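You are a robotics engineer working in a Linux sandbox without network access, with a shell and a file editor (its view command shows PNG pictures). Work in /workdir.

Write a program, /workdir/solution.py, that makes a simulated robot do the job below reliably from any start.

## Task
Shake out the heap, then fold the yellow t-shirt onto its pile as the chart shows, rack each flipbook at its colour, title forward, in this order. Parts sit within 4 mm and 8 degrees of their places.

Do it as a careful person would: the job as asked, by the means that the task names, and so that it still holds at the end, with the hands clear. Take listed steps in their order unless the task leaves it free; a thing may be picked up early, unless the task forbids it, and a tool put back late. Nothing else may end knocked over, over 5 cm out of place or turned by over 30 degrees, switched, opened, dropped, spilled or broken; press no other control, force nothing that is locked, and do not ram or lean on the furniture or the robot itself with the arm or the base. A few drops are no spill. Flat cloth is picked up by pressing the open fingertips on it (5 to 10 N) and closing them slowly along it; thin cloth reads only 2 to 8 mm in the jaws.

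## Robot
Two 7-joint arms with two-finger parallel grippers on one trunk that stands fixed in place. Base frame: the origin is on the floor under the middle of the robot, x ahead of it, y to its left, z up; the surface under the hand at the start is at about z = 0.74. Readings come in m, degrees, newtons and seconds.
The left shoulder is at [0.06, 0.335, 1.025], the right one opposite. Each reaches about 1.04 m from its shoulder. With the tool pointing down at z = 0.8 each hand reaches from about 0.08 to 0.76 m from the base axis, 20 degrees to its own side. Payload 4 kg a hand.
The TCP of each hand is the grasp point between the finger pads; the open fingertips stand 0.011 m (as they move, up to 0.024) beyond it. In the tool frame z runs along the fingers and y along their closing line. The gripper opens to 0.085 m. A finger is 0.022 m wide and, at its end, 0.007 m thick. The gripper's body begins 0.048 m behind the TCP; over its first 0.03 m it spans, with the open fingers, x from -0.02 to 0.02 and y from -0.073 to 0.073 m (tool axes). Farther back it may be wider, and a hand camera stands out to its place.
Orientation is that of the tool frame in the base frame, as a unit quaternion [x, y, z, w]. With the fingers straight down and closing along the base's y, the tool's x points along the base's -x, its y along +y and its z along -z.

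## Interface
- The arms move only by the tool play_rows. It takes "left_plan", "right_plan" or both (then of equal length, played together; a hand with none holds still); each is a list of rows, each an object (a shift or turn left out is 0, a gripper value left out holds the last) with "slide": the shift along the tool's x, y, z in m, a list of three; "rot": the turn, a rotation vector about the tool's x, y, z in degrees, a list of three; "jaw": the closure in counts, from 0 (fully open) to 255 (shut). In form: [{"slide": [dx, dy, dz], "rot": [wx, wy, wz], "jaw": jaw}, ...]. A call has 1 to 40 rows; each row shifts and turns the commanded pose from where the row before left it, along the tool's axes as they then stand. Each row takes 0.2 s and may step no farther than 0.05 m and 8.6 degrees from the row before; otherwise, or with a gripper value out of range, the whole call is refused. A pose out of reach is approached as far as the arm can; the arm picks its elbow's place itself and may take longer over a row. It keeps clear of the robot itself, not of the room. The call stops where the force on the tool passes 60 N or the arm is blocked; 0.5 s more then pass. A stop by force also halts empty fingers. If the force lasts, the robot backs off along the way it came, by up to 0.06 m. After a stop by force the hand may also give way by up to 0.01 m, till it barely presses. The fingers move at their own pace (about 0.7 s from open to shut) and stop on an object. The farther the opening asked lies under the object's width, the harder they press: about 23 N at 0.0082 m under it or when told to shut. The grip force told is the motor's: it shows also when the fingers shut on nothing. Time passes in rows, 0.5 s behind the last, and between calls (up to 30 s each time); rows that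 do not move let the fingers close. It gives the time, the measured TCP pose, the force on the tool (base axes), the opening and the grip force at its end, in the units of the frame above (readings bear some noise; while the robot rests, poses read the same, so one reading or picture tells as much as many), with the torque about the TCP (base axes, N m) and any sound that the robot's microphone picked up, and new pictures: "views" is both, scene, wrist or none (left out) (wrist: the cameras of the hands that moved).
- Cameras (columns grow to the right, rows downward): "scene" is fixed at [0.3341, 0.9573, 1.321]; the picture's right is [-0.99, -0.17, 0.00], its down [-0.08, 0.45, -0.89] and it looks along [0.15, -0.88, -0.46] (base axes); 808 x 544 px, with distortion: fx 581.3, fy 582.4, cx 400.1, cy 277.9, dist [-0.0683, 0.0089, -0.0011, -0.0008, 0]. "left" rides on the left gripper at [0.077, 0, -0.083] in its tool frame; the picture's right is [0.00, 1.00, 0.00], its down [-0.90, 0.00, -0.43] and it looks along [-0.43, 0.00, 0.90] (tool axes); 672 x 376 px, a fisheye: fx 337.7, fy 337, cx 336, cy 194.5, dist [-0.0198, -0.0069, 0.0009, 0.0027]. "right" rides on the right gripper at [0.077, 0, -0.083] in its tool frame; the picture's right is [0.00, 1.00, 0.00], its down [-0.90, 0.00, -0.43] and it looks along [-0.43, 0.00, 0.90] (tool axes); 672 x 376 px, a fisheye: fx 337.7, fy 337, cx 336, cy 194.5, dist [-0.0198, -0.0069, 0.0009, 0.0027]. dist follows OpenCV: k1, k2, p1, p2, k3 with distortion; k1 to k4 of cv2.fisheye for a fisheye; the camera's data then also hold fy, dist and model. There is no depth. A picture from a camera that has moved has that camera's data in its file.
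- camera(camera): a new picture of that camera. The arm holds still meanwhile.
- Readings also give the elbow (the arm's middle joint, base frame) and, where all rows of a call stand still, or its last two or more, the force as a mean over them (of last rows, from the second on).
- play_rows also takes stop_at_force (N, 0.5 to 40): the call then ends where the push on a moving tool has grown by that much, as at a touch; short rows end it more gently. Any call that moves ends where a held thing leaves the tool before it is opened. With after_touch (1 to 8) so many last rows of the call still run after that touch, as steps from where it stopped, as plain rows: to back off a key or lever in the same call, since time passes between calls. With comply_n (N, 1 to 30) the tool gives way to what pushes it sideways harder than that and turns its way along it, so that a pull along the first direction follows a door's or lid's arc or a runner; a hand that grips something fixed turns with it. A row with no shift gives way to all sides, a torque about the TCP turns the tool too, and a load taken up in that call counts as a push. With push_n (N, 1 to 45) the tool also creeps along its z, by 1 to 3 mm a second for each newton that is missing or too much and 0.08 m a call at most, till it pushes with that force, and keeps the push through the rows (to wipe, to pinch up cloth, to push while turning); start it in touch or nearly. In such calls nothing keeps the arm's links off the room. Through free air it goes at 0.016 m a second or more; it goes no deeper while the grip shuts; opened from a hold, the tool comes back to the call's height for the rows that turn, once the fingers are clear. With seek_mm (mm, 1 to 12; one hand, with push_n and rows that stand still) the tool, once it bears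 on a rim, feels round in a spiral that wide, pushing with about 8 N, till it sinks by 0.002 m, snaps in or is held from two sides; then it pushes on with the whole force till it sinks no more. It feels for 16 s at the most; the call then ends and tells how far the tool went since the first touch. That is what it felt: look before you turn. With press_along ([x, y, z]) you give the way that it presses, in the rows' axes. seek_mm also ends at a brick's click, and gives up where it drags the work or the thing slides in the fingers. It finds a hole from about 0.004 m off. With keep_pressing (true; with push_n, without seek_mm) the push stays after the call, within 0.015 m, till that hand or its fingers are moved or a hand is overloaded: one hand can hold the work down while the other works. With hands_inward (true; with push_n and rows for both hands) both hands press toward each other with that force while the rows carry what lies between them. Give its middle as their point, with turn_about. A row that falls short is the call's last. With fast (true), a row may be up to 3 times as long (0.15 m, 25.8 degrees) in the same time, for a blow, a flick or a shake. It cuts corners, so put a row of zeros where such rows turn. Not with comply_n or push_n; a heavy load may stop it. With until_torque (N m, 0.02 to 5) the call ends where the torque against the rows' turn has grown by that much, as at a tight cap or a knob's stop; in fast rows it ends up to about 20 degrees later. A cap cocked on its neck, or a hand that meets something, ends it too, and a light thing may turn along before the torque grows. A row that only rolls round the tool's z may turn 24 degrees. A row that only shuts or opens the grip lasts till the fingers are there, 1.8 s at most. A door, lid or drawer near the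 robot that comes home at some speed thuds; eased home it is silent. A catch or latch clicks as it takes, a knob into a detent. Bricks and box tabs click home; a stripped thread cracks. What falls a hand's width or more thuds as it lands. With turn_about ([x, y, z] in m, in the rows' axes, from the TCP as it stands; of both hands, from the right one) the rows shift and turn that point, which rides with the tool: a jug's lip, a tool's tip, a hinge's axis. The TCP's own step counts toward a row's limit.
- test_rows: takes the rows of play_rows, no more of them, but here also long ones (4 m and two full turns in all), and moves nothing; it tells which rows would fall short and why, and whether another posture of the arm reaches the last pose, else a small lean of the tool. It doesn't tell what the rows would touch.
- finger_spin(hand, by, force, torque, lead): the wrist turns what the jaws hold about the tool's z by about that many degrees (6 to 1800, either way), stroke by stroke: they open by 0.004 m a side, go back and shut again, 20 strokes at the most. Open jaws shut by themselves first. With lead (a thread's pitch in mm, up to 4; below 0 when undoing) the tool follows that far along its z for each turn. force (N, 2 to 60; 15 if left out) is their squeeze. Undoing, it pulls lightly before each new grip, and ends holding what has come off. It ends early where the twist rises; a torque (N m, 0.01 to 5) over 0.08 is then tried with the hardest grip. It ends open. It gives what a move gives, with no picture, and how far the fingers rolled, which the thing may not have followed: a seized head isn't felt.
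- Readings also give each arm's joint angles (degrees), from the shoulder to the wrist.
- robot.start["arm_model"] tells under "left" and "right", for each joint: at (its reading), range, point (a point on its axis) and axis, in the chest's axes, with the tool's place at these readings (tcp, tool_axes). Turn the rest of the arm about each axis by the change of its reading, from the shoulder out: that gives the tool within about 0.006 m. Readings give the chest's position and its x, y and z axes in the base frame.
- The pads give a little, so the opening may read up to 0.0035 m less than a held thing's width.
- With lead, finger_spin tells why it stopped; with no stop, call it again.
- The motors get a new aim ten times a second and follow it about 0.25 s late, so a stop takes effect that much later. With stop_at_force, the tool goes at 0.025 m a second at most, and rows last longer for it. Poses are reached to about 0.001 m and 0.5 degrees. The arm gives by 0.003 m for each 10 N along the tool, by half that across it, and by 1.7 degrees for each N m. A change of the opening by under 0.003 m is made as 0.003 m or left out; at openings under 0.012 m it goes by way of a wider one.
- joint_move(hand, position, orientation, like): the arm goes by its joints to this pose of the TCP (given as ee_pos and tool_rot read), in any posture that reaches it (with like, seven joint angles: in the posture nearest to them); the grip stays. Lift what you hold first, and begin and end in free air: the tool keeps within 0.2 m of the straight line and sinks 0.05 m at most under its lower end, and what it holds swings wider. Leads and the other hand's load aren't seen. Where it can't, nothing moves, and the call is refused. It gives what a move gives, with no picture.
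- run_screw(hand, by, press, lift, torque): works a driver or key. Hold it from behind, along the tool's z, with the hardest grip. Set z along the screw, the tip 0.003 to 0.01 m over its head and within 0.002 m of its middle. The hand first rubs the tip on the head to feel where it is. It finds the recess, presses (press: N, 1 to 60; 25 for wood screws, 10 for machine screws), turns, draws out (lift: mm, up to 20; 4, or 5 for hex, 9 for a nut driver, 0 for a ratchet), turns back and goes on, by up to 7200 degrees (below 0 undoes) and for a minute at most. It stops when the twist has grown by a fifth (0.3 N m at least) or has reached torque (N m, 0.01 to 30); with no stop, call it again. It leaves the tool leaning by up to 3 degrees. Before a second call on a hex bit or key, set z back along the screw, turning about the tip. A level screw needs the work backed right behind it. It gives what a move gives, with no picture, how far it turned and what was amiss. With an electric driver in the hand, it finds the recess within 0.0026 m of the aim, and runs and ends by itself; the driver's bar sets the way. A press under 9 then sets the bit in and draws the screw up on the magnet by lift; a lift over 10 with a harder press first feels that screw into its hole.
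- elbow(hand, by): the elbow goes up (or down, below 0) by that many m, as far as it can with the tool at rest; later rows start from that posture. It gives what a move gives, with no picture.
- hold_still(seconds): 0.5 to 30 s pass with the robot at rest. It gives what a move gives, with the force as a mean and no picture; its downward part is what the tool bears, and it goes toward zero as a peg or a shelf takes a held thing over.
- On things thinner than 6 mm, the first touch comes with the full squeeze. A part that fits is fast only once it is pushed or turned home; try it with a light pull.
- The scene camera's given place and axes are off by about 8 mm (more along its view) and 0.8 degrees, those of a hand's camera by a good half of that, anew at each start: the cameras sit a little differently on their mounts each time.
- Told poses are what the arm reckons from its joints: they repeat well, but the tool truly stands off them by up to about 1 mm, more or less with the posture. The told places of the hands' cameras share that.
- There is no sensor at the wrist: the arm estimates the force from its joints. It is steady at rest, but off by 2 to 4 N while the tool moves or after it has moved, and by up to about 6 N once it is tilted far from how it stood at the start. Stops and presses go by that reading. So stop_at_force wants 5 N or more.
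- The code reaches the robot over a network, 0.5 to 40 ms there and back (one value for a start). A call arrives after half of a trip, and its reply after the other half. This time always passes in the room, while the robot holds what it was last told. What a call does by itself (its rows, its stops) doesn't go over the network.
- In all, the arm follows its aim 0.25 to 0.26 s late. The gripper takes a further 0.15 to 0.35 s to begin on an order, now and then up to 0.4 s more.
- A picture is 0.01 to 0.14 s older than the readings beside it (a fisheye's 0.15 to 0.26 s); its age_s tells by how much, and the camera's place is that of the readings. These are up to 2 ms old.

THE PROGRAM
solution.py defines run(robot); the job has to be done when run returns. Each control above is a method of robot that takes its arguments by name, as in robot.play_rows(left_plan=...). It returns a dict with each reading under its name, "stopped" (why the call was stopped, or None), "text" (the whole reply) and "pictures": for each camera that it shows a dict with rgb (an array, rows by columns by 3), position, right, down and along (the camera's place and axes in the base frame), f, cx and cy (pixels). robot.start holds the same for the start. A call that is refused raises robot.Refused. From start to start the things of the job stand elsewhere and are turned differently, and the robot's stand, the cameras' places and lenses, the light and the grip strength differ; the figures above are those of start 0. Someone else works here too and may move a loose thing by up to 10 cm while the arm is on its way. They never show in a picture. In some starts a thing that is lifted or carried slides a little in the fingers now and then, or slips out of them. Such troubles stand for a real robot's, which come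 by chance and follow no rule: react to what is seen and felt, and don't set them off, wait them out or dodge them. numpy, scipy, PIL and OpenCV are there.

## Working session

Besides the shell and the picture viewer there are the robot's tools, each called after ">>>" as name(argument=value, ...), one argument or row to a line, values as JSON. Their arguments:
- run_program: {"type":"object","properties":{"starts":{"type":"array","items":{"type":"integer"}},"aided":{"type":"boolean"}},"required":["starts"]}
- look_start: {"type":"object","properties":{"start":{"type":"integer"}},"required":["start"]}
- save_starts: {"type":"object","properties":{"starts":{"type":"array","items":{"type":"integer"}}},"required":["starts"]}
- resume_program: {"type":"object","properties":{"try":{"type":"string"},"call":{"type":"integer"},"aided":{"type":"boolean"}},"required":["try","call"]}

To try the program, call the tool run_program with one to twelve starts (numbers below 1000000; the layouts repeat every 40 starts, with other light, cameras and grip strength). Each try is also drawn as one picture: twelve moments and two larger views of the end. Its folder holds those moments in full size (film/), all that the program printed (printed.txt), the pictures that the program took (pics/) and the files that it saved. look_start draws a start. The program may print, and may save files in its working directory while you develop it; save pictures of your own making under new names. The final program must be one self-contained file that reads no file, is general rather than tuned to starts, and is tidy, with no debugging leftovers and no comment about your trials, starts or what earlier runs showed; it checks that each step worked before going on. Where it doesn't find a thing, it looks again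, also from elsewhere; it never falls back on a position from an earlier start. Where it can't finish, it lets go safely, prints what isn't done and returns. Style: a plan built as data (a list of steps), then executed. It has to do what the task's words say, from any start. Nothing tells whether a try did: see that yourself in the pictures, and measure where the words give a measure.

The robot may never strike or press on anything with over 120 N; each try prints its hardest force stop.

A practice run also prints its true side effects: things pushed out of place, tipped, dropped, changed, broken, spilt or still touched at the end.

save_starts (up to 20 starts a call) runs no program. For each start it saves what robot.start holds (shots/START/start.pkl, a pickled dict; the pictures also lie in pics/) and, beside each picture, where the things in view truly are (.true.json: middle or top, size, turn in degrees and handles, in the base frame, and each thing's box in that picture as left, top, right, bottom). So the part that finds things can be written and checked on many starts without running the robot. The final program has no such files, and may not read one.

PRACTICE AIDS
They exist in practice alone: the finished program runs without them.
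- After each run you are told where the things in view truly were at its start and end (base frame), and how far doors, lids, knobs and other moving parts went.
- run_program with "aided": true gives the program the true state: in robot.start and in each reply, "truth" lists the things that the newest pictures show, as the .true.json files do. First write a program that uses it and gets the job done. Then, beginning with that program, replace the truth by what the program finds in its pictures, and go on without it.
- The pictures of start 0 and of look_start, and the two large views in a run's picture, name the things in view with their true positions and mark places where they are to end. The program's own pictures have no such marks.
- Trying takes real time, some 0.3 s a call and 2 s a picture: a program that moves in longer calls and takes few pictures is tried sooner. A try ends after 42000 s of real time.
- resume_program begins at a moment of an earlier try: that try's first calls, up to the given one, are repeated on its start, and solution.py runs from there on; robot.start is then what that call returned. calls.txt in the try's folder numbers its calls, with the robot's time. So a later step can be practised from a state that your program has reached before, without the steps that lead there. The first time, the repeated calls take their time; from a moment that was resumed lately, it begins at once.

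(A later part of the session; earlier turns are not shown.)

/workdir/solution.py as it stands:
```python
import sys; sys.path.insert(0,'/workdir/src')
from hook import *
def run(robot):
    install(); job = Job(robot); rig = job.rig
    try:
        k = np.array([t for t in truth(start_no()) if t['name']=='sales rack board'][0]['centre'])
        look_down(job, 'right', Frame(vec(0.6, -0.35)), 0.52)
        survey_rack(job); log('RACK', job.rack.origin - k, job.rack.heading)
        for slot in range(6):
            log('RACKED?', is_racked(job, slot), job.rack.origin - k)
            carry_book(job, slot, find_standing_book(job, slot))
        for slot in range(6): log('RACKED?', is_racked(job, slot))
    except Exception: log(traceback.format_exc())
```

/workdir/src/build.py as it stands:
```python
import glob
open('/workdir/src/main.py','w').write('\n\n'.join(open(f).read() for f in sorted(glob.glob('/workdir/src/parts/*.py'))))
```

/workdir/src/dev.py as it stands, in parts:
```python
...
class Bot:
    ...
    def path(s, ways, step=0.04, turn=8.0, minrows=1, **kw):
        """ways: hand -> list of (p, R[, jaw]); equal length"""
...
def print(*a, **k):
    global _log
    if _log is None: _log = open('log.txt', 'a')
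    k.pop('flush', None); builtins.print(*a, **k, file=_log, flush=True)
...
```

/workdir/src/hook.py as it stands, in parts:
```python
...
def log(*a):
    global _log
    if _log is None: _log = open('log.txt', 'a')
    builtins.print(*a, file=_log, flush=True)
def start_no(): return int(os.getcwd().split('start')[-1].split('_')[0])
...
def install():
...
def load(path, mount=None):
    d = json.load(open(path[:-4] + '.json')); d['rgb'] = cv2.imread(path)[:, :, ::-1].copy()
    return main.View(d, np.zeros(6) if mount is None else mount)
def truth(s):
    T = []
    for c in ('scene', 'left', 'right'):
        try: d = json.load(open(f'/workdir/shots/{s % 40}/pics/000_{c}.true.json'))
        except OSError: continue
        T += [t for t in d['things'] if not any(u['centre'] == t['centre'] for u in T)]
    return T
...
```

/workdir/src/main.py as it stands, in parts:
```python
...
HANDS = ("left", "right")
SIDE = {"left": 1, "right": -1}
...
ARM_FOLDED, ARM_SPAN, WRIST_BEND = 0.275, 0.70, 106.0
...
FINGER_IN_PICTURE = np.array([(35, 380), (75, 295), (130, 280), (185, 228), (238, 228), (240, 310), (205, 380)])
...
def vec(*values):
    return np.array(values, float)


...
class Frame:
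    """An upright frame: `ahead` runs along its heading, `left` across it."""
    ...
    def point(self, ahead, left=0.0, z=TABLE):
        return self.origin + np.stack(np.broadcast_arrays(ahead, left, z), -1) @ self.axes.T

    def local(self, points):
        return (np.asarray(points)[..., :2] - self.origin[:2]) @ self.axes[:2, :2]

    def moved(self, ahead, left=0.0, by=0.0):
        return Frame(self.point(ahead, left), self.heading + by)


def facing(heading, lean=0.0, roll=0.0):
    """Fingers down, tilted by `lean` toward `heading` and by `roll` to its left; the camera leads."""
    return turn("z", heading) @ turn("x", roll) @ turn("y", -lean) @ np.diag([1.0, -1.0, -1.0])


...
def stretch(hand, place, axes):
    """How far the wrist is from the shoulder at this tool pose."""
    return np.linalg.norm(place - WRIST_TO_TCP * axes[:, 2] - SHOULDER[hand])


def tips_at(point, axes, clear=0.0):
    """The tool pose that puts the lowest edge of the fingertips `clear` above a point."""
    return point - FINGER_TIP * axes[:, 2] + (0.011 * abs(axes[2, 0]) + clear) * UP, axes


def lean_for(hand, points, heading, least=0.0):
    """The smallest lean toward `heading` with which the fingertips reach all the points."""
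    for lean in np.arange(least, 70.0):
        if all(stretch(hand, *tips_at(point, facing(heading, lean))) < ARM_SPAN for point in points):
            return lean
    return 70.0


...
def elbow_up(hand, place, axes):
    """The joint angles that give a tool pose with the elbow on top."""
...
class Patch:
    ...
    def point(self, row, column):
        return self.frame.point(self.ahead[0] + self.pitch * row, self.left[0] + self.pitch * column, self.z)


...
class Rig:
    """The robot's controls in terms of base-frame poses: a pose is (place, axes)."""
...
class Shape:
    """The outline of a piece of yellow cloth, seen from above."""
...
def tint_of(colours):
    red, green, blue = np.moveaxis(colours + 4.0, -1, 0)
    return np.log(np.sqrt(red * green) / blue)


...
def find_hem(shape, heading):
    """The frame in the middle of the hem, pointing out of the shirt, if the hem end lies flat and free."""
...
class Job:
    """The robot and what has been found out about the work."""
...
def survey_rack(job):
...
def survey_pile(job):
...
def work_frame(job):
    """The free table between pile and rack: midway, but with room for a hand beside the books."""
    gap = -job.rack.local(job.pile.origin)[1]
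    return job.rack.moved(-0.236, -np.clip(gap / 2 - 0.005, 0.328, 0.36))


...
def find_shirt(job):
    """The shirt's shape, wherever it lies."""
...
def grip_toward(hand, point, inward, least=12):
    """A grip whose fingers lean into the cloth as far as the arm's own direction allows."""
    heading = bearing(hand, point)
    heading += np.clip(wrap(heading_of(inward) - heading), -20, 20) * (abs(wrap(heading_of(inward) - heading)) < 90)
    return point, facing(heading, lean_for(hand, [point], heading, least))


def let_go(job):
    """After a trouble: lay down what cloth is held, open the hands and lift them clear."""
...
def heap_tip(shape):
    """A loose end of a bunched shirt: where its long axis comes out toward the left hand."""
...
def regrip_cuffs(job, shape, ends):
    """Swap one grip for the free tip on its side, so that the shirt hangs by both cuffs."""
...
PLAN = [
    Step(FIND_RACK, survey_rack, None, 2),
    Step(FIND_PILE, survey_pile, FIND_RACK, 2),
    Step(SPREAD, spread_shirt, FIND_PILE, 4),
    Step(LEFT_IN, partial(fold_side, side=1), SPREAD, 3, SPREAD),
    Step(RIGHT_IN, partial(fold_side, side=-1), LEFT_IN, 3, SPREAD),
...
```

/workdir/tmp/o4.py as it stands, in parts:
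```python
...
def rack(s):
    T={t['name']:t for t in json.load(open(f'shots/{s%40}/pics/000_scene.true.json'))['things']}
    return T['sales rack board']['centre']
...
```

View /workdir/tmp/m.png

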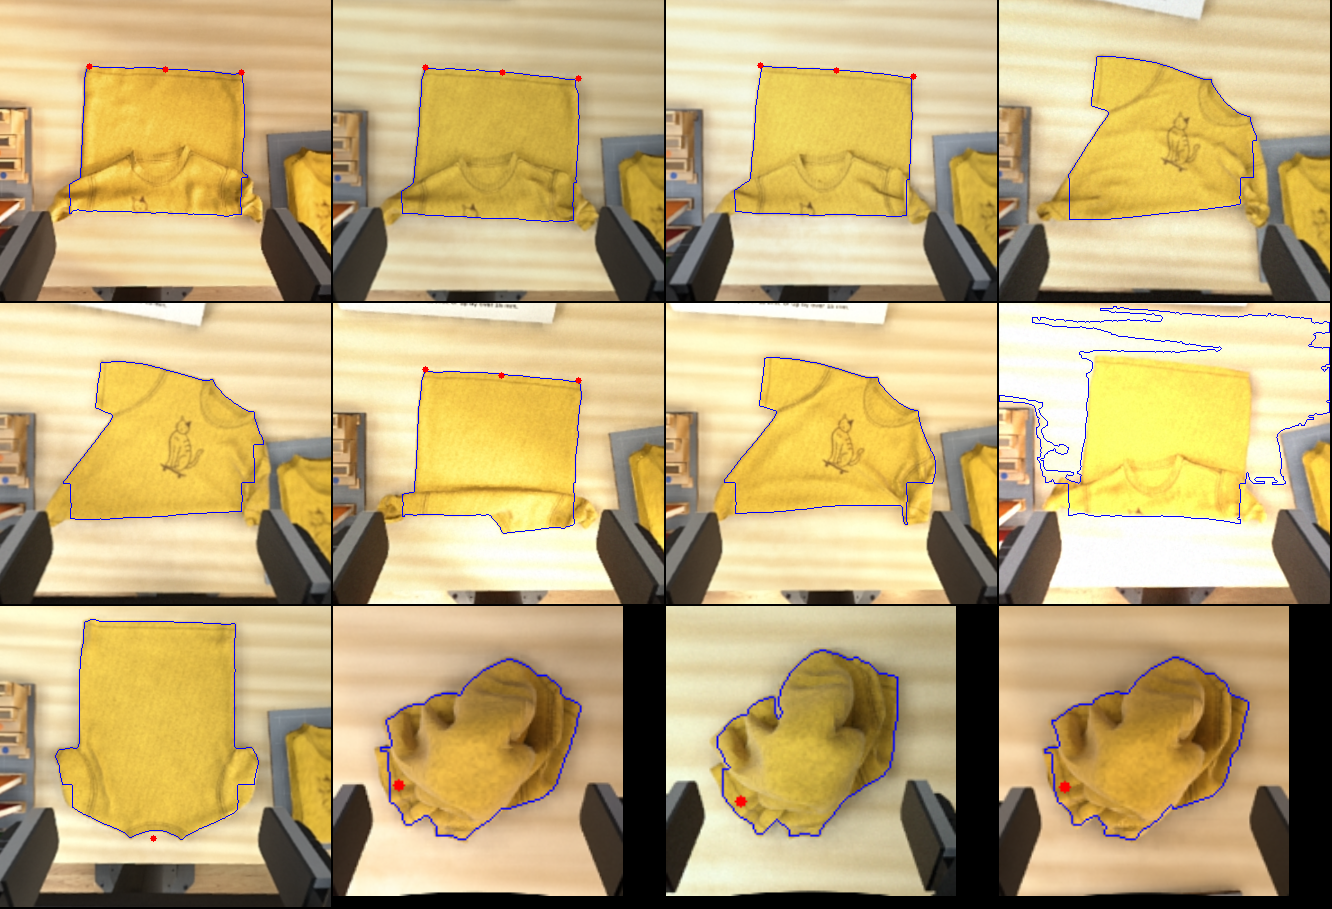

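```bash
cd /workdir; cat > src/ed.py <<'E'
P='/workdir/src/parts/'
def sub(f,a,b):
    import glob
    f=glob.glob(P+f+'*')[0]
    s=open(f).read(); assert s.count(a)==1,(f,a,s.count(a)); open(f,'w').write(s.replace(a,b))
E
python3 - <<'E'
import sys; sys.path.insert(0,'/workdir/src')
from ed import sub
sub('50','''            yellow = tint > wood + 0.38 - 0.25 * glare
''','''            yellow = tint > np.maximum(wood + 0.38 - 0.25 * glare, 0.43)
''')
sub('50','''def tint_of(colours):
    red, green, blue = np.moveaxis(colours + 4.0, -1, 0)
    return np.log(np.sqrt(red * green) / blue)


''','')
sub('20','''class View:
''','''def tint_of(colours):
    """How yellow each colour is."""
    red, green, blue = np.moveaxis(colours + 4.0, -1, 0)
    return np.log(np.sqrt(red * green) / blue)


class View:
''')
sub('20','''        cv2.fillPoly(self.free, [FINGER_IN_PICTURE, mirrored], 0)
''','''        cv2.fillPoly(self.free, [FINGER_IN_PICTURE, mirrored], 0)
        smooth = cv2.blur(self.rgb, (3, 3))
        self.free[(tint_of(smooth) > 0.7) & (smooth[..., 0] > 110)] = 1
''')
E
python3 src/build.py; python3 tmp/t4.py 2>&1 | grep -v print | tail -32
```

```text
flat? 0.29154588010404575 [ 0. -0.] [0.162 0.163] [0.16  0.158 0.    0.   ] [ 0.3972 -0.0896  0.    ] -1.787807668089557
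47 hem miss 0.0056528030749248715
flat? 0.2966694137872925 [ 0. -0.] [0.164 0.161] [0.158 0.157 0.    0.   ] [ 0.3924 -0.0895  0.    ] -2.9829778823862636
87 hem miss 0.0032615809975670247
flat? 0.2920117552611421 [-0.003  0.004] [0.16  0.159] [0.155 0.153 0.    0.   ] [ 0.3947 -0.0942  0.    ] -3.229869097649697
39 hem miss 0.01903897768327159
79 hem miss 0.017762827821094698
6 hem miss 0.006982144518122533
flat? 0.30300505752867113 [ 0.012 -0.   ] [0.16  0.162] [0.16  0.161 0.    0.   ] [0.3813 0.0165 0.    ] -4.131751295451667
46 hem miss 0.01729447334979163
32 hem miss 0.00791936360951365
flat? 0.31054839240313664 [-0.007  0.004] [0.164 0.163] [ 0.163  0.162  0.101 -0.05 ] [0.4031 0.0079 0.    ] -5.182614843561375
hem miss 0.00226481339107018
flat? 0.4348131334462429 [0.027 0.027] [0.2   0.206] [0.154 0.156 0.156 0.154] [ 0.2961 -0.0751  0.    ] -1.485069513944099
1 tip err [-0.0065  0.0074  0.0017] 0.029963999999999998
4 tip err [-0.0026  0.0067  0.0017] 0.029148
7 tip err [-0.0049  0.0061  0.0017] 0.030195999999999997
8 tip err [-0.0019  0.0053  0.0016] 0.028852
18 tip err [-0.0066  0.0108  0.0017] 0.032096
37 tip err [-0.0086  0.0031  0.0016] 0.030792
20 tip err [ 0.0002 -0.0048  0.0017] 0.028988
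18 tip err [-0.0083  0.0085  0.0017] 0.031492
31 tip err [-0.0081  0.0073  0.0017] 0.029896
37 tip err [-0.0086  0.0021  0.0016] 0.031068
47 [(array([ 0.41, -0.42]), np.float64(0.037), np.float64(0.79)), (array([ 0.72, -0.42]), np.float64(0.026), np.float64(0.0))]
32 [(array([ 0.44, -0.38]), np.float64(0.04), np.float64(0.77)), (array([ 0.77, -0.33]), np.float64(0.028), np.float64(0.0))]
18 [(array([ 0.48, -0.71]), np.float64(0.042), np.float64(0.63)), (array([ 0.79, -0.63]), np.float64(0.028), np.float64(0.0))]
37 [(array([0.73, 0.07]), np.float64(0.031), np.float64(0.0)), (array([0.42, 0.05]), np.float64(0.014), np.float64(0.74))]
20 [(array([ 0.62, -0.51]), np.float64(0.038), np.float64(0.67)), (array([ 0.88, -0.43]), np.float64(0.019), np.float64(0.0))]
2 [(array([ 0.69, -0.45]), np.float64(0.025), np.float64(0.0)), (array([ 0.36, -0.48]), np.float64(0.012), np.float64(1.0))]
31 [(array([ 0.58, -0.5 ]), np.float64(0.039), np.float64(0.72)), (array([ 0.89, -0.4 ]), np.float64(0.017), np.float64(0.0))]
13 [(array([ 0.51, -0.43]), np.float64(0.034), np.float64(0.85)), (array([ 0.81, -0.38]), np.float64(0.027), np.float64(0.0))]
```

View /workdir/tmp/m.png

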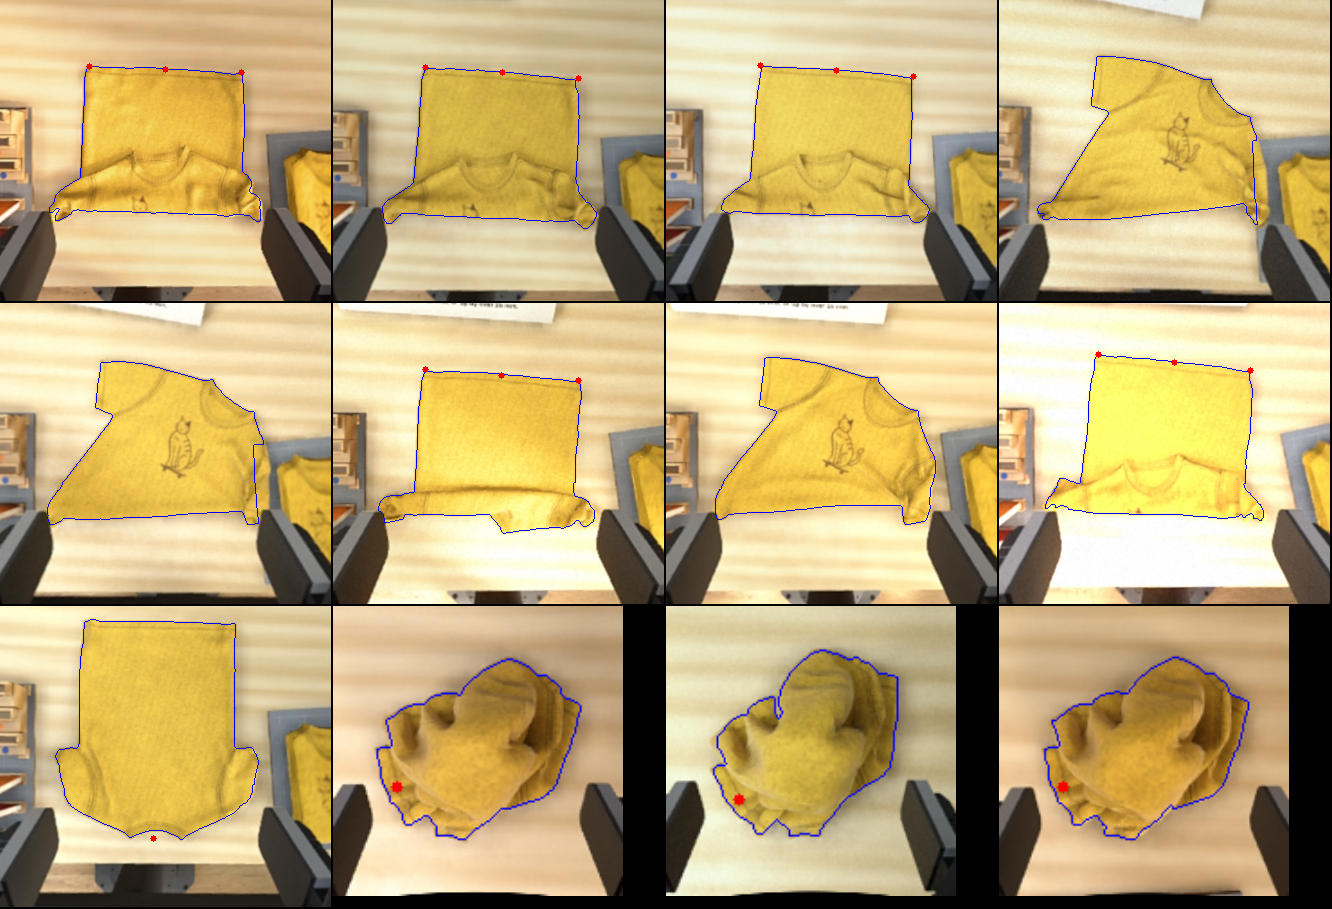

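```bash
cd /workdir; cat > src/dry.py <<'E'
"""dry run: synthetic shapes"""
from hook import *
def poly(frame, pts):
    return [frame.point(a, l) for a, l in pts]
def mirror(h): return h + [(a, -l) for a, l in h[::-1]]
def states(job):
    w = job.work
    heap = Frame(job.last_seen, 45)
    S = {}
    S['heap'] = poly(heap, [(0.085*np.cos(t), 0.11*np.sin(t)) for t in np.linspace(0, 2*np.pi, 30)])
    S['strip'] = poly(w, [(0.37,-0.27),(0.45,-0.1),(0.36,0.14),(0.34,0.14),(0.28,-0.1),(0.35,-0.27)])
    S['D'] = poly(w, [(0.08,0.21),(0.28,0.07),(0.3,0.1),(0.4,0.09),(0.35,-0.13),(0.28,-0.22),(0.08,-0.22),(0.1,0)])
    S['S'] = poly(w, mirror([(0.09,0.2),(0.12,0.2),(0.16,0.155),(0.385,0.155)]))
    f = w.moved(0.01, 0, 2)
    half = [(0,.053),(.048,.142),(.13,.2),(.17,.21),(.18,.155),(.425,.153)]
    S['flat'] = poly(f, mirror(half))
    def one(h): return [(0,.053),(.02,.09),(.3,.092),(.425,h)]
    def two(a, b): return poly(f, a + [(x, -y) for x, y in b[::-1]])
    S['l1'], S['l2'] = two(one(0.11), half), two(one(0.075), half)
    S['r1'], S['r2'] = two(one(0.075), one(0.11)), two(one(0.075), one(0.075))
    S['packet'] = poly(f, mirror([(0,.053),(.02,.09),(.226,.092)]))
    S['stacked'] = poly(job.pile, mirror([(-.112,.09),(.112,.09)]))
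    return S
def fake(job, order):
    S = states(job); now = [0]
    def shapes(views, patch):
        l = patch.frame.local(np.array(S[order[now[0]]]))
        cells = np.stack([(l[:,1]-patch.left[0])/patch.pitch, (l[:,0]-patch.ahead[0])/patch.pitch], 1)
        m = np.zeros(patch.points.shape[:2], np.uint8); cv2.fillPoly(m, [np.round(cells).astype(np.int32)], 1)
        return [Shape(patch, m > 0, views)] if m.any() else []
    main.yellow_shapes = shapes; main.has_cloth = lambda job, hand: True; main.shows_print = lambda *a: False
    if not hasattr(main, 'real_pinch'): main.real_pinch = main.pinch
    def pinch(job, grips, *a, **k):
        main.real_pinch(job, grips, *a, **k); now[0] += 1
    main.pinch = pinch
ORDER = 'heap strip D S flat l1 l2 r1 r2 packet stacked'.split()
E
cat > tmp/t6.py <<'E'
import sys; sys.path.insert(0,'/workdir/src')
from dry import *
class Refused(Exception): pass
class Fake:
    Refused = Refused
    def __init__(s):
        s.P={h:(vec(0.45,0.3*SIDE[h],1.05),facing(0)) for h in HANDS}; s.t=0; s.start=s.out(); s.warn=[]; s.rows=0
    def out(s):
        o={'time':s.t}
        for h in HANDS:
            o[h+'_ee_pos']=s.P[h][0].tolist(); o[h+'_tool_rot']=Rotation.from_matrix(s.P[h][1]).as_quat().tolist(); o[h+'_opening']=0.003; o[h+'_ft_force']=[0,0,0]
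        return o
    def check(s,h):
        q=elbow_up(h,*s.P[h]); st=stretch(h,*s.P[h])
        if not 0.25<st<0.73 or abs(q[5])>115 or abs(q[6])>172 or abs(q[0])>100:
            f=sys._getframe(1); n=[]
            while f:
                if f.f_code.co_filename.endswith('main.py'): n.append(f.f_code.co_name)
                f=f.f_back
            w=(h,'<'.join(n[2:5]))
            if w not in [x[0] for x in s.warn]: s.warn.append((w,round(st,3),np.round(q).astype(int).tolist()))
    def play_rows(s,**k):
        for h in HANDS:
            for r in k.get(h+'_plan',[]):
                p,a=s.P[h]; sl=np.array(r.get('slide',[0,0,0])); ro=np.array(r.get('rot',[0,0,0]))
                m=3 if k.get('fast') else 1
                assert np.linalg.norm(sl)<=0.05*m and np.linalg.norm(ro)<=8.6*m
                s.P[h]=(p+a@sl,a@Rotation.from_rotvec(np.radians(ro)).as_matrix()); s.check(h)
        s.t+=0.5+0.2*max(len(k.get(h+'_plan',[])) for h in HANDS); return s.out()
    def joint_move(s,hand,position,orientation,like):
        s.P[hand]=(np.array(position),Rotation.from_quat(orientation).as_matrix()); s.check(hand); s.t+=2.5; return s.out()
    def hold_still(s,seconds): s.t+=seconds; return s.out()
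main.Rig.look=lambda self,h: load('shots/0/pics/000_left.png')
main.print=lambda *a: None
piles={20:(0.62,-0.51),31:(0.585,-0.5),19:(0.55,-0.52)}
for s in map(int,sys.argv[1:]) if sys.argv[1:] else range(40):
    T={t['name']:t for t in truth(s)}; k=vec(*T['sales rack board']['centre'])
    R=Fake(); job=Job(R); job.rack=Frame(k+vec(0.076,0,0))
    job.pile=Frame(vec(*T['shirt pile board']['centre']),T['shirt pile board']['yaw']+90) if 'shirt pile board' in T else Frame(vec(*piles.get(s,k[:2]+vec(0,-0.72))))
    job.last_seen=vec(*T['yellow t-shirt']['centre']); job.work=work_frame(job); fake(job,ORDER)
    try:
        for st in PLAN[2:7]: name=st.name; st.action(job)
        print(s,'ok t %.0f'%R.t,R.warn)
    except Trouble as e: print(s,name,e,R.warn)
E
python3 tmp/t6.py
```

```text
0 ok t 208 [(('left', 'carry<fold_hem'), np.float64(0.325), [10, 35, 0, 130, -77, 27, -178]), (('left', 'release<fold_hem'), np.float64(0.325), [10, 35, 0, 130, -77, 27, -178])]
1 ok t 208 []
2 ok t 206 [(('right', 'press_and_pinch<pinch<regrip_cuffs'), np.float64(0.232), [-7, 14, 0, 147, -33, 10, 59]), (('right', 'pinch<regrip_cuffs<spread_shirt'), np.float64(0.209), [-7, 31, 0, 151, 22, -15, 5]), (('right', 'move<press_and_pinch<pinch'), np.float64(0.214), [-7, 26, 0, 150, 38, -9, -11]), (('right', 'carry<hang_and_lay<regrip_cuffs'), np.float64(0.232), [-6, 16, 0, 147, -38, 9, 64]), (('right', 'carry<fold_hem'), np.float64(0.275), [-5, 31, 0, 139, -56, 29, 179]), (('right', 'release<fold_hem'), np.float64(0.275), [-5, 31, 0, 139, -56, 29, 179])]
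3 ok t 206 [(('right', 'carry<fold_hem'), np.float64(0.341), [10, 36, 0, 127, -71, 29, 178]), (('right', 'release<fold_hem'), np.float64(0.341), [10, 36, 0, 127, -71, 29, 178])]
4 ok t 206 [(('right', 'carry<fold_hem'), np.float64(0.301), [-7, 27, 0, 134, -57, 34, 174])]
5 ok t 208 []
6 ok t 208 [(('right', 'carry<fold_hem'), np.float64(0.31), [23, 34, 0, 133, -90, 25, -174]), (('right', 'release<fold_hem'), np.float64(0.31), [23, 34, 0, 133, -90, 25, -174])]
7 ok t 205 [(('left', 'carry<fold_hem'), np.float64(0.333), [36, 35, 0, 129, -100, 21, 179]), (('left', 'release<fold_hem'), np.float64(0.333), [36, 35, 0, 129, -100, 21, 179])]
8 ok t 206 [(('left', 'carry<fold_hem'), np.float64(0.345), [39, 36, 0, 126, -98, 19, 175]), (('left', 'release<fold_hem'), np.float64(0.345), [39, 36, 0, 126, -98, 19, 175])]
9 ok t 206 [(('right', 'press_and_pinch<pinch<regrip_cuffs'), np.float64(0.23), [-6, 14, 0, 147, -33, 10, 59]), (('right', 'pinch<regrip_cuffs<spread_shirt'), np.float64(0.207), [-6, 31, 0, 152, 21, -15, 6]), (('right', 'move<press_and_pinch<pinch'), np.float64(0.212), [-6, 26, 0, 151, 37, -9, -10]), (('right', 'carry<hang_and_lay<regrip_cuffs'), np.float64(0.23), [-5, 16, 0, 147, -39, 8, 65]), (('right', 'carry<fold_hem'), np.float64(0.284), [-2, 31, 0, 138, -52, 30, 172]), (('right', 'release<fold_hem'), np.float64(0.284), [-2, 31, 0, 138, -52, 30, 172])]
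10 ok t 206 [(('right', 'carry<fold_hem'), np.float64(0.341), [10, 36, 0, 127, -71, 29, 178]), (('right', 'release<fold_hem'), np.float64(0.341), [10, 36, 0, 127, -71, 29, 178])]
11 ok t 206 [(('left', 'carry<fold_hem'), np.float64(0.345), [39, 36, 0, 126, -98, 19, 175]), (('left', 'release<fold_hem'), np.float64(0.345), [39, 36, 0, 126, -98, 19, 175])]
12 ok t 207 [(('right', 'carry<fold_hem'), np.float64(0.317), [26, 34, 0, 132, -91, 24, -176]), (('right', 'release<fold_hem'), np.float64(0.317), [26, 34, 0, 132, -91, 24, -176])]
13 ok t 206 [(('right', 'carry<fold_hem'), np.float64(0.341), [11, 36, 0, 127, -71, 29, 178]), (('right', 'release<fold_hem'), np.float64(0.341), [11, 36, 0, 127, -71, 29, 178])]
14 ok t 208 []
15 ok t 206 []
16 ok t 206 [(('right', 'carry<fold_hem'), np.float64(0.341), [11, 36, 0, 127, -71, 29, 178]), (('right', 'release<fold_hem'), np.float64(0.341), [11, 36, 0, 127, -71, 29, 178])]
17 ok t 205 [(('right', 'carry<fold_hem'), np.float64(0.343), [12, 36, 0, 127, -72, 28, 177]), (('right', 'release<fold_hem'), np.float64(0.343), [12, 36, 0, 127, -72, 28, 177])]
18 turn the shirt over onto its pile the left hand cannot reach [ 0.64 -0.66  1.04] [(('right', 'carry<fold_hem'), np.float64(0.414), [-34, 35, 0, 113, -31, 51, 173]), (('right', 'release<fold_hem'), np.float64(0.404), [-34, 39, 0, 115, -34, 46, -176])]
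19 ok t 201 [(('right', 'carry<fold_hem'), np.float64(0.387), [-6, 38, 0, 119, -52, 37, 174]), (('right', 'release<fold_hem'), np.float64(0.387), [-6, 38, 0, 119, -52, 37, 174])]
20 turn the shirt over onto its pile the left hand cannot reach [ 0.76 -0.44  1.04] []
21 ok t 205 [(('right', 'press_and_pinch<pinch<regrip_cuffs'), np.float64(0.232), [0, 14, 0, 147, -33, 10, 59]), (('right', 'pinch<regrip_cuffs<spread_shirt'), np.float64(0.209), [0, 31, 0, 151, 22, -15, 5]), (('right', 'move<press_and_pinch<pinch'), np.float64(0.214), [0, 26, 0, 150, 38, -9, -11]), (('right', 'carry<hang_and_lay<regrip_cuffs'), np.float64(0.232), [0, 16, 0, 147, -38, 9, 64])]
22 ok t 207 [(('left', 'carry<fold_hem'), np.float64(0.332), [15, 35, 0, 129, -80, 26, 179]), (('left', 'release<fold_hem'), np.float64(0.332), [15, 35, 0, 129, -80, 26, 179])]
23 ok t 206 [(('right', 'carry<fold_hem'), np.float64(0.341), [11, 36, 0, 127, -71, 29, 178]), (('right', 'release<fold_hem'), np.float64(0.341), [11, 36, 0, 127, -71, 29, 178])]
24 ok t 202 [(('left', 'carry<fold_hem'), np.float64(0.285), [-35, 26, 0, 137, -42, 38, -175]), (('left', 'release<fold_hem'), np.float64(0.295), [-39, 17, 0, 136, -30, 49, -179])]
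25 ok t 206 [(('right', 'press_and_pinch<pinch<regrip_cuffs'), np.float64(0.23), [-6, 14, 0, 147, -33, 10, 59]), (('right', 'pinch<regrip_cuffs<spread_shirt'), np.float64(0.207), [-6, 31, 0, 152, 21, -15, 6]), (('right', 'move<press_and_pinch<pinch'), np.float64(0.212), [-6, 26, 0, 151, 37, -9, -10]), (('right', 'carry<hang_and_lay<regrip_cuffs'), np.float64(0.23), [-5, 16, 0, 147, -39, 8, 65]), (('right', 'carry<fold_hem'), np.float64(0.284), [-2, 31, 0, 138, -52, 30, 172]), (('right', 'release<fold_hem'), np.float64(0.284), [-2, 31, 0, 138, -52, 30, 172])]
26 ok t 208 []
27 ok t 205 [(('right', 'carry<fold_hem'), np.float64(0.343), [12, 36, 0, 127, -72, 28, 178]), (('right', 'release<fold_hem'), np.float64(0.343), [12, 36, 0, 127, -72, 28, 178])]
28 ok t 207 []
29 ok t 206 [(('right', 'carry<fold_hem'), np.float64(0.337), [-6, 35, 0, 128, -59, 33, -177]), (('right', 'release<fold_hem'), np.float64(0.337), [-6, 35, 0, 128, -59, 33, -177])]
30 ok t 206 [(('left', 'carry<fold_hem'), np.float64(0.345), [39, 36, 0, 126, -98, 19, 175]), (('left', 'release<fold_hem'), np.float64(0.345), [39, 36, 0, 126, -98, 19, 175])]
31 ok t 206 []
32 ok t 208 [(('right', 'carry<fold_hem'), np.float64(0.308), [22, 34, 0, 133, -90, 25, -173]), (('right', 'release<fold_hem'), np.float64(0.308), [22, 34, 0, 133, -90, 25, -173])]
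33 ok t 205 [(('right', 'carry<fold_hem'), np.float64(0.305), [-12, 27, 0, 134, -53, 36, 175]), (('right', 'release<fold_hem'), np.float64(0.299), [-16, 18, 0, 135, -43, 43, 173])]
34 ok t 206 [(('right', 'carry<fold_hem'), np.float64(0.311), [-16, 28, 0, 133, -49, 37, 176]), (('right', 'release<fold_hem'), np.float64(0.306), [-20, 18, 0, 134, -40, 44, 175])]
35 ok t 208 []
36 ok t 206 [(('right', 'carry<fold_hem'), np.float64(0.341), [11, 36, 0, 127, -71, 29, 178]), (('right', 'release<fold_hem'), np.float64(0.341), [11, 36, 0, 127, -71, 29, 178])]
37 ok t 198 [(('left', 'carry<fold_hem'), np.float64(0.365), [-46, 26, 0, 123, -27, 53, 172]), (('left', 'release<fold_hem'), np.float64(0.374), [-53, 15, 0, 121, -21, 67, -177])]
38 ok t 206 [(('right', 'carry<fold_hem'), np.float64(0.341), [11, 36, 0, 127, -71, 29, 178]), (('right', 'release<fold_hem'), np.float64(0.341), [11, 36, 0, 127, -71, 29, 178])]
39 ok t 207 []
```

```bash
cd /workdir; python3 - <<'E'
import sys; sys.path.insert(0,'/workdir/src')
from ed import sub
sub('10','''def lean_for(hand, points, heading, least=0.0):
    """The smallest lean toward `heading` with which the fingertips reach all the points."""
    for lean in np.arange(least, 70.0):
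        if all(stretch(hand, *tips_at(point, facing(heading, lean))) < ARM_SPAN for point in points):
            return lean
    return 70.0
''','''def lean_for(hand, points, heading, liked=0):
    """The lean toward `heading`, nearest to the liked one, with which the fingertips reach all the points."""
    for lean in sorted(range(-20, 70), key=lambda lean: abs(lean - liked)):
        if all(ARM_FOLDED < stretch(hand, *tips_at(point, facing(heading, lean))) < ARM_SPAN for point in points):
            return lean
    return 70
''')
sub('62','def grip_toward(hand, point, inward, least=12):','def grip_toward(hand, point, inward, lean=12):')
sub('62','lean_for(hand, [point], heading, least))','lean_for(hand, [point], heading, lean))')
E
python3 src/build.py; python3 tmp/t6.py 2 9 37 24 | cut -c1-400
cat > solution.py <<'E'
import sys; sys.path.insert(0,'/workdir/src')
from dry import *
def run(robot):
    install(); job = Job(robot); rig = job.rig
    try:
        survey_rack(job); survey_pile(job)
        T = {t['name']: t for t in truth(start_no())}
        log('RACK', job.rack.origin - T['sales rack board']['centre'], 'PILE', job.pile.origin, job.pile.heading, T.get('shirt pile board', {}).get('centre'), T.get('shirt pile board', {}).get('yaw'))
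        sh = find_shirt(job); log('heap', sh.centre, sh.area, heap_tip(sh), find_hem(sh, 0))
        real = main.yellow_shapes
        job.last_seen = job.work.point(0.23); fake(job, ORDER[2:])
        main.Rig.look = lambda self, h: sh.views[0]
        shape = find_shirt(job)
        steps = [lambda job: regrip_cuffs(job, shape, {h: job.work.point(0.085, 0.18 * SIDE[h]) for h in HANDS})] + [s.action for s in PLAN[2:7]]
        for st in steps:
            try: st(job)
            except Trouble as e: log('TROUBLE', e); let_go(job)
    except Exception: log(traceback.format_exc())
E
```

```text
2 ok t 206 [(('right', 'carry<fold_hem'), np.float64(0.275), [-5, 31, 0, 139, -56, 29, 179]), (('right', 'release<fold_hem'), np.float64(0.275), [-5, 31, 0, 139, -56, 29, 179])]
9 ok t 206 [(('right', 'carry<fold_hem'), np.float64(0.284), [-2, 31, 0, 138, -52, 30, 172]), (('right', 'release<fold_hem'), np.float64(0.284), [-2, 31, 0, 138, -52, 30, 172])]
37 ok t 198 [(('left', 'carry<fold_hem'), np.float64(0.365), [-46, 26, 0, 123, -27, 53, 172]), (('left', 'release<fold_hem'), np.float64(0.374), [-53, 15, 0, 121, -21, 67, -177])]
24 ok t 202 [(('left', 'carry<fold_hem'), np.float64(0.285), [-35, 26, 0, 137, -42, 38, -175]), (('left', 'release<fold_hem'), np.float64(0.295), [-39, 17, 0, 136, -30, 49, -179])]
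```

>>> run_program(
  starts=[2,37,28,31,7,33],
)

```text
start 2: the program ran to its end; ended at 350 s after 148 calls; force stops 0; side effects: none; picture: runs/022_start2/film.png
truly, at the start (base frame, m): yellow t-shirt middle [0.696, -0.458, 0.774], its own corners (two of the hem, then the upper outer ends) [[0.765, -0.451, 0.742], [0.709, -0.456, 0.741], [0.659, -0.367, 0.741], [0.763, -0.533, 0.745]], the middle of its top edge [0.605, -0.461, 0.742], 21% lying open; pocket flipbook middle [0.315, 0.163, 0.801], turned -90.0 degrees; pocket flipbook middle [0.37, 0.247, 0.801], turned -90.0 degrees; pocket flipbook middle [0.26, 0.163, 0.801], turned -90.0 degrees; pocket flipbook middle [0.37, 0.163, 0.801], turned -90.0 degrees; pocket flipbook middle [0.26, 0.247, 0.801], turned -90.0 degrees; pocket flipbook middle [0.315, 0.247, 0.801], turned -90.0 degrees; sales rack middle [0.483, 0.205, 0.781], turned -90.0 degrees; sales rack board middle [0.395, 0.205, 0.75], turned -90.0 degrees; folded yellow t-shirt middle [0.36, -0.539, 0.78], turned -90.0 degrees; folded yellow t-shirt middle [0.37, -0.536, 0.759], turned -93.0 degrees; shirt pile board middle [0.365, -0.534, 0.744], turned -92.0 degrees
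truly, at the end (base frame, m): yellow t-shirt middle [0.696, -0.458, 0.774], its own corners (two of the hem, then the upper outer ends) [[0.765, -0.451, 0.742], [0.709, -0.456, 0.741], [0.659, -0.367, 0.741], [0.763, -0.533, 0.745]], the middle of its top edge [0.605, -0.461, 0.742], 21% lying open; pocket flipbook middle [0.315, 0.163, 0.801], turned -90.0 degrees; pocket flipbook middle [0.37, 0.247, 0.801], turned -90.0 degrees; pocket flipbook middle [0.26, 0.163, 0.801], turned -90.0 degrees; pocket flipbook middle [0.37, 0.163, 0.801], turned -90.0 degrees; pocket flipbook middle [0.26, 0.247, 0.801], turned -90.0 degrees; pocket flipbook middle [0.315, 0.247, 0.801], turned -90.0 degrees; folded yellow t-shirt middle [0.36, -0.539, 0.78], turned -90.0 degrees; folded yellow t-shirt middle [0.37, -0.536, 0.759], turned -93.0 degrees; shirt pile board middle [0.365, -0.534, 0.744], turned -92.0 degrees; sales rack middle [0.483, 0.205, 0.781], turned -90.0 degrees; sales rack board middle [0.395, 0.205, 0.75], turned -90.0 degrees

start 37: the program ran to its end; ended at 334 s after 144 calls; force stops 0; side effects: none; picture: runs/022_start37/film.png
truly, at the start (base frame, m): yellow t-shirt middle [0.724, 0.074, 0.774], its own corners (two of the hem, then the upper outer ends) [[0.79, 0.093, 0.742], [0.736, 0.078, 0.741], [0.671, 0.157, 0.741], [0.803, 0.012, 0.745]], the middle of its top edge [0.634, 0.054, 0.742], 21% lying open; pocket flipbook middle [0.315, 0.663, 0.801], turned -90.0 degrees; pocket flipbook middle [0.37, 0.747, 0.801], turned -90.0 degrees; pocket flipbook middle [0.26, 0.663, 0.801], turned -90.0 degrees; pocket flipbook middle [0.37, 0.663, 0.801], turned -90.0 degrees; pocket flipbook middle [0.26, 0.747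, 0.801], turned -90.0 degrees; pocket flipbook middle [0.315, 0.747, 0.801], turned -90.0 degrees; folded yellow t-shirt middle [0.37, 0.005, 0.78], turned -91.0 degrees; folded yellow t-shirt middle [0.38, 0.007, 0.759], turned -93.0 degrees; sales rack board middle [0.395, 0.705, 0.75], turned -90.0 degrees; sales rack middle [0.483, 0.705, 0.781], turned -90.0 degrees; shirt pile board middle [0.376, 0.01, 0.744], turned -92.0 degrees
truly, at the end (base frame, m): yellow t-shirt middle [0.724, 0.074, 0.774], its own corners (two of the hem, then the upper outer ends) [[0.79, 0.093, 0.742], [0.736, 0.078, 0.741], [0.671, 0.157, 0.741], [0.803, 0.012, 0.745]], the middle of its top edge [0.634, 0.054, 0.742], 21% lying open; pocket flipbook middle [0.315, 0.663, 0.801], turned -90.0 degrees; pocket flipbook middle [0.37, 0.747, 0.801], turned -90.0 degrees; pocket flipbook middle [0.26, 0.663, 0.801], turned -90.0 degrees; pocket flipbook middle [0.37, 0.663, 0.801], turned -90.0 degrees; pocket flipbook middle [0.26, 0.747, 0.801], turned -90.0 degrees; pocket flipbook middle [0.315, 0.747, 0.801], turned -90.0 degrees; folded yellow t-shirt middle [0.37, 0.005, 0.78], turned -91.0 degrees; folded yellow t-shirt middle [0.38, 0.007, 0.759], turned -93.0 degrees; shirt pile board middle [0.376, 0.01, 0.744], turned -92.0 degrees; sales rack middle [0.483, 0.705, 0.781], turned -90.0 degrees; sales rack board middle [0.395, 0.705, 0.75], turned -90.0 degrees

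start 28: the program ran to its end; ended at 330 s after 148 calls; force stops 0; side effects: none; picture: runs/022_start28/film.png
truly, at the start (base frame, m): yellow t-shirt middle [0.846, -0.267, 0.774], its own corners (two of the hem, then the upper outer ends) [[0.913, -0.283, 0.742], [0.859, -0.27, 0.741], [0.84, -0.17, 0.741], [0.885, -0.361, 0.745]], the middle of its top edge [0.758, -0.241, 0.742], 21% lying open; pocket flipbook middle [0.465, 0.313, 0.801], turned -90.0 degrees; pocket flipbook middle [0.52, 0.397, 0.801], turned -90.0 degrees; pocket flipbook middle [0.41, 0.313, 0.801], turned -90.0 degrees; pocket flipbook middle [0.52, 0.313, 0.801], turned -90.0 degrees; pocket flipbook middle [0.41, 0.397, 0.801], turned -90.0 degrees; pocket flipbook middle [0.465, 0.397, 0.801], turned -90.0 degrees; sales rack board middle [0.545, 0.355, 0.75], turned -90.0 degrees; folded yellow t-shirt middle [0.551, -0.296, 0.78], turned -92.0 degrees; sales rack middle [0.633, 0.355, 0.781], turned -90.0 degrees; folded yellow t-shirt middle [0.561, -0.296, 0.759], turned -95.0 degrees; shirt pile board middle [0.556, -0.292, 0.744], turned -94.0 degrees
truly, at the end (base frame, m): yellow t-shirt middle [0.846, -0.267, 0.774], its own corners (two of the hem, then the upper outer ends) [[0.913, -0.283, 0.742], [0.859, -0.27, 0.741], [0.84, -0.17, 0.741], [0.885, -0.361, 0.745]], the middle of its top edge [0.758, -0.241, 0.742], 21% lying open; pocket flipbook middle [0.465, 0.313, 0.801], turned -90.0 degrees; pocket flipbook middle [0.52, 0.397, 0.801], turned -90.0 degrees; pocket flipbook middle [0.41, 0.313, 0.801], turned -90.0 degrees; pocket flipbook middle [0.52, 0.313, 0.801], turned -90.0 degrees; pocket flipbook middle [0.41, 0.397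, 0.801], turned -90.0 degrees; pocket flipbook middle [0.465, 0.397, 0.801], turned -90.0 degrees; folded yellow t-shirt middle [0.551, -0.296, 0.78], turned -92.0 degrees; folded yellow t-shirt middle [0.561, -0.295, 0.759], turned -95.0 degrees; shirt pile board middle [0.556, -0.292, 0.744], turned -94.0 degrees; sales rack middle [0.633, 0.355, 0.781], turned -90.0 degrees; sales rack board middle [0.545, 0.355, 0.75], turned -90.0 degrees

start 31: the program ran to its end; ended at 327 s after 149 calls; force stops 0; side effects: none; picture: runs/022_start31/film.png
truly, at the start (base frame, m): yellow t-shirt middle [0.935, -0.409, 0.774], its own corners (two of the hem, then the upper outer ends) [[1.003, -0.419, 0.742], [0.948, -0.41, 0.741], [0.922, -0.312, 0.741], [0.981, -0.499, 0.745]], the middle of its top edge [0.846, -0.39, 0.742], 21% lying open; pocket flipbook middle [0.515, 0.213, 0.801], turned -90.0 degrees; pocket flipbook middle [0.57, 0.297, 0.801], turned -90.0 degrees; pocket flipbook middle [0.46, 0.213, 0.801], turned -90.0 degrees; pocket flipbook middle [0.57, 0.213, 0.801], turned -90.0 degrees; pocket flipbook middle [0.46, 0.297, 0.801], turned -90.0 degrees; pocket flipbook middle [0.515, 0.297, 0.801], turned -90.0 degrees; sales rack board middle [0.595, 0.255, 0.75], turned -90.0 degrees; sales rack middle [0.683, 0.255, 0.781], turned -90.0 degrees; folded yellow t-shirt middle [0.583, -0.5, 0.78], turned -92.0 degrees; folded yellow t-shirt middle [0.593, -0.498, 0.759], turned -94.0 degrees
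truly, at the end (base frame, m): yellow t-shirt middle [0.935, -0.409, 0.774], its own corners (two of the hem, then the upper outer ends) [[1.003, -0.419, 0.742], [0.948, -0.41, 0.741], [0.922, -0.312, 0.741], [0.981, -0.499, 0.745]], the middle of its top edge [0.846, -0.39, 0.742], 21% lying open; pocket flipbook middle [0.515, 0.213, 0.801], turned -90.0 degrees; pocket flipbook middle [0.57, 0.297, 0.801], turned -90.0 degrees; pocket flipbook middle [0.46, 0.213, 0.801], turned -90.0 degrees; pocket flipbook middle [0.57, 0.213, 0.801], turned -90.0 degrees; pocket flipbook middle [0.46, 0.297, 0.801], turned -90.0 degrees; pocket flipbook middle [0.515, 0.297, 0.801], turned -90.0 degrees; folded yellow t-shirt middle [0.583, -0.5, 0.78], turned -92.0 degrees; folded yellow t-shirt middle [0.593, -0.498, 0.759], turned -94.0 degrees; shirt pile board middle [0.589, -0.495, 0.744], turned -93.0 degrees; sales rack middle [0.683, 0.255, 0.781], turned -90.0 degrees; sales rack board middle [0.595, 0.255, 0.75], turned -90.0 degrees

start 7: the program ran to its end; ended at 337 s after 149 calls; force stops 0; side effects: none; picture: runs/022_start7/film.png
truly, at the start (base frame, m): yellow t-shirt middle [0.723, -0.424, 0.774], its own corners (two of the hem, then the upper outer ends) [[0.79, -0.439, 0.742], [0.736, -0.426, 0.741], [0.716, -0.326, 0.741], [0.763, -0.517, 0.745]], the middle of its top edge [0.635, -0.399, 0.742], 21% lying open; pocket flipbook middle [0.365, 0.213, 0.801], turned -90.0 degrees; pocket flipbook middle [0.42, 0.297, 0.801], turned -90.0 degrees; pocket flipbook middle [0.31, 0.213, 0.801], turned -90.0 degrees; pocket flipbook middle [0.42, 0.213, 0.801], turned -90.0 degrees; pocket flipbook middle [0.31, 0.297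, 0.801], turned -90.0 degrees; pocket flipbook middle [0.365, 0.297, 0.801], turned -90.0 degrees; sales rack middle [0.533, 0.255, 0.781], turned -90.0 degrees; sales rack board middle [0.445, 0.255, 0.75], turned -90.0 degrees; folded yellow t-shirt middle [0.418, -0.429, 0.78], turned -85.0 degrees; folded yellow t-shirt middle [0.43, -0.422, 0.759], turned -88.0 degrees; shirt pile board middle [0.423, -0.424, 0.744], turned -87.0 degrees
truly, at the end (base frame, m): yellow t-shirt middle [0.723, -0.424, 0.774], its own corners (two of the hem, then the upper outer ends) [[0.79, -0.439, 0.742], [0.736, -0.426, 0.741], [0.716, -0.326, 0.741], [0.763, -0.517, 0.745]], the middle of its top edge [0.635, -0.399, 0.742], 21% lying open; pocket flipbook middle [0.365, 0.213, 0.801], turned -90.0 degrees; pocket flipbook middle [0.42, 0.297, 0.801], turned -90.0 degrees; pocket flipbook middle [0.31, 0.213, 0.801], turned -90.0 degrees; pocket flipbook middle [0.42, 0.213, 0.801], turned -90.0 degrees; pocket flipbook middle [0.31, 0.297, 0.801], turned -90.0 degrees; pocket flipbook middle [0.365, 0.297, 0.801], turned -90.0 degrees; folded yellow t-shirt middle [0.418, -0.429, 0.78], turned -85.0 degrees; folded yellow t-shirt middle [0.43, -0.422, 0.759], turned -88.0 degrees; shirt pile board middle [0.423, -0.424, 0.744], turned -87.0 degrees; sales rack middle [0.533, 0.255, 0.781], turned -90.0 degrees; sales rack board middle [0.445, 0.255, 0.75], turned -90.0 degrees

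start 33: the program ran to its end; ended at 344 s after 148 calls; force stops 0; side effects: none; picture: runs/022_start33/film.png
truly, at the start (base frame, m): yellow t-shirt middle [0.746, -0.499, 0.774], its own corners (two of the hem, then the upper outer ends) [[0.815, -0.509, 0.742], [0.759, -0.5, 0.741], [0.732, -0.402, 0.741], [0.793, -0.589, 0.745]], the middle of its top edge [0.657, -0.48, 0.742], 21% lying open; pocket flipbook middle [0.365, 0.113, 0.801], turned -90.0 degrees; pocket flipbook middle [0.42, 0.197, 0.801], turned -90.0 degrees; pocket flipbook middle [0.31, 0.113, 0.801], turned -90.0 degrees; pocket flipbook middle [0.42, 0.113, 0.801], turned -90.0 degrees; pocket flipbook middle [0.31, 0.197, 0.801], turned -90.0 degrees; pocket flipbook middle [0.365, 0.197, 0.801], turned -90.0 degrees; sales rack middle [0.533, 0.155, 0.781], turned -90.0 degrees; sales rack board middle [0.445, 0.155, 0.75], turned -90.0 degrees; folded yellow t-shirt middle [0.441, -0.522, 0.78], turned -87.0 degrees; folded yellow t-shirt middle [0.452, -0.516, 0.759], turned -89.0 degrees; shirt pile board middle [0.446, -0.517, 0.744], turned -88.0 degrees
truly, at the end (base frame, m): yellow t-shirt middle [0.746, -0.499, 0.774], its own corners (two of the hem, then the upper outer ends) [[0.815, -0.509, 0.742], [0.759, -0.5, 0.741], [0.732, -0.402, 0.741], [0.793, -0.589, 0.745]], the middle of its top edge [0.657, -0.48, 0.742], 21% lying open; pocket flipbook middle [0.365, 0.113, 0.801], turned -90.0 degrees; pocket flipbook middle [0.42, 0.197, 0.801], turned -90.0 degrees; pocket flipbook middle [0.31, 0.113, 0.801], turned -90.0 degrees; pocket flipbook middle [0.42, 0.113, 0.801], turned -90.0 degrees; pocket flipbook middle [0.31, 0.197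, 0.801], turned -90.0 degrees; pocket flipbook middle [0.365, 0.197, 0.801], turned -90.0 degrees; folded yellow t-shirt middle [0.441, -0.522, 0.78], turned -87.0 degrees; folded yellow t-shirt middle [0.452, -0.516, 0.759], turned -89.0 degrees; shirt pile board middle [0.446, -0.517, 0.744], turned -88.0 degrees; sales rack middle [0.533, 0.155, 0.781], turned -90.0 degrees; sales rack board middle [0.445, 0.155, 0.75], turned -90.0 degrees
```

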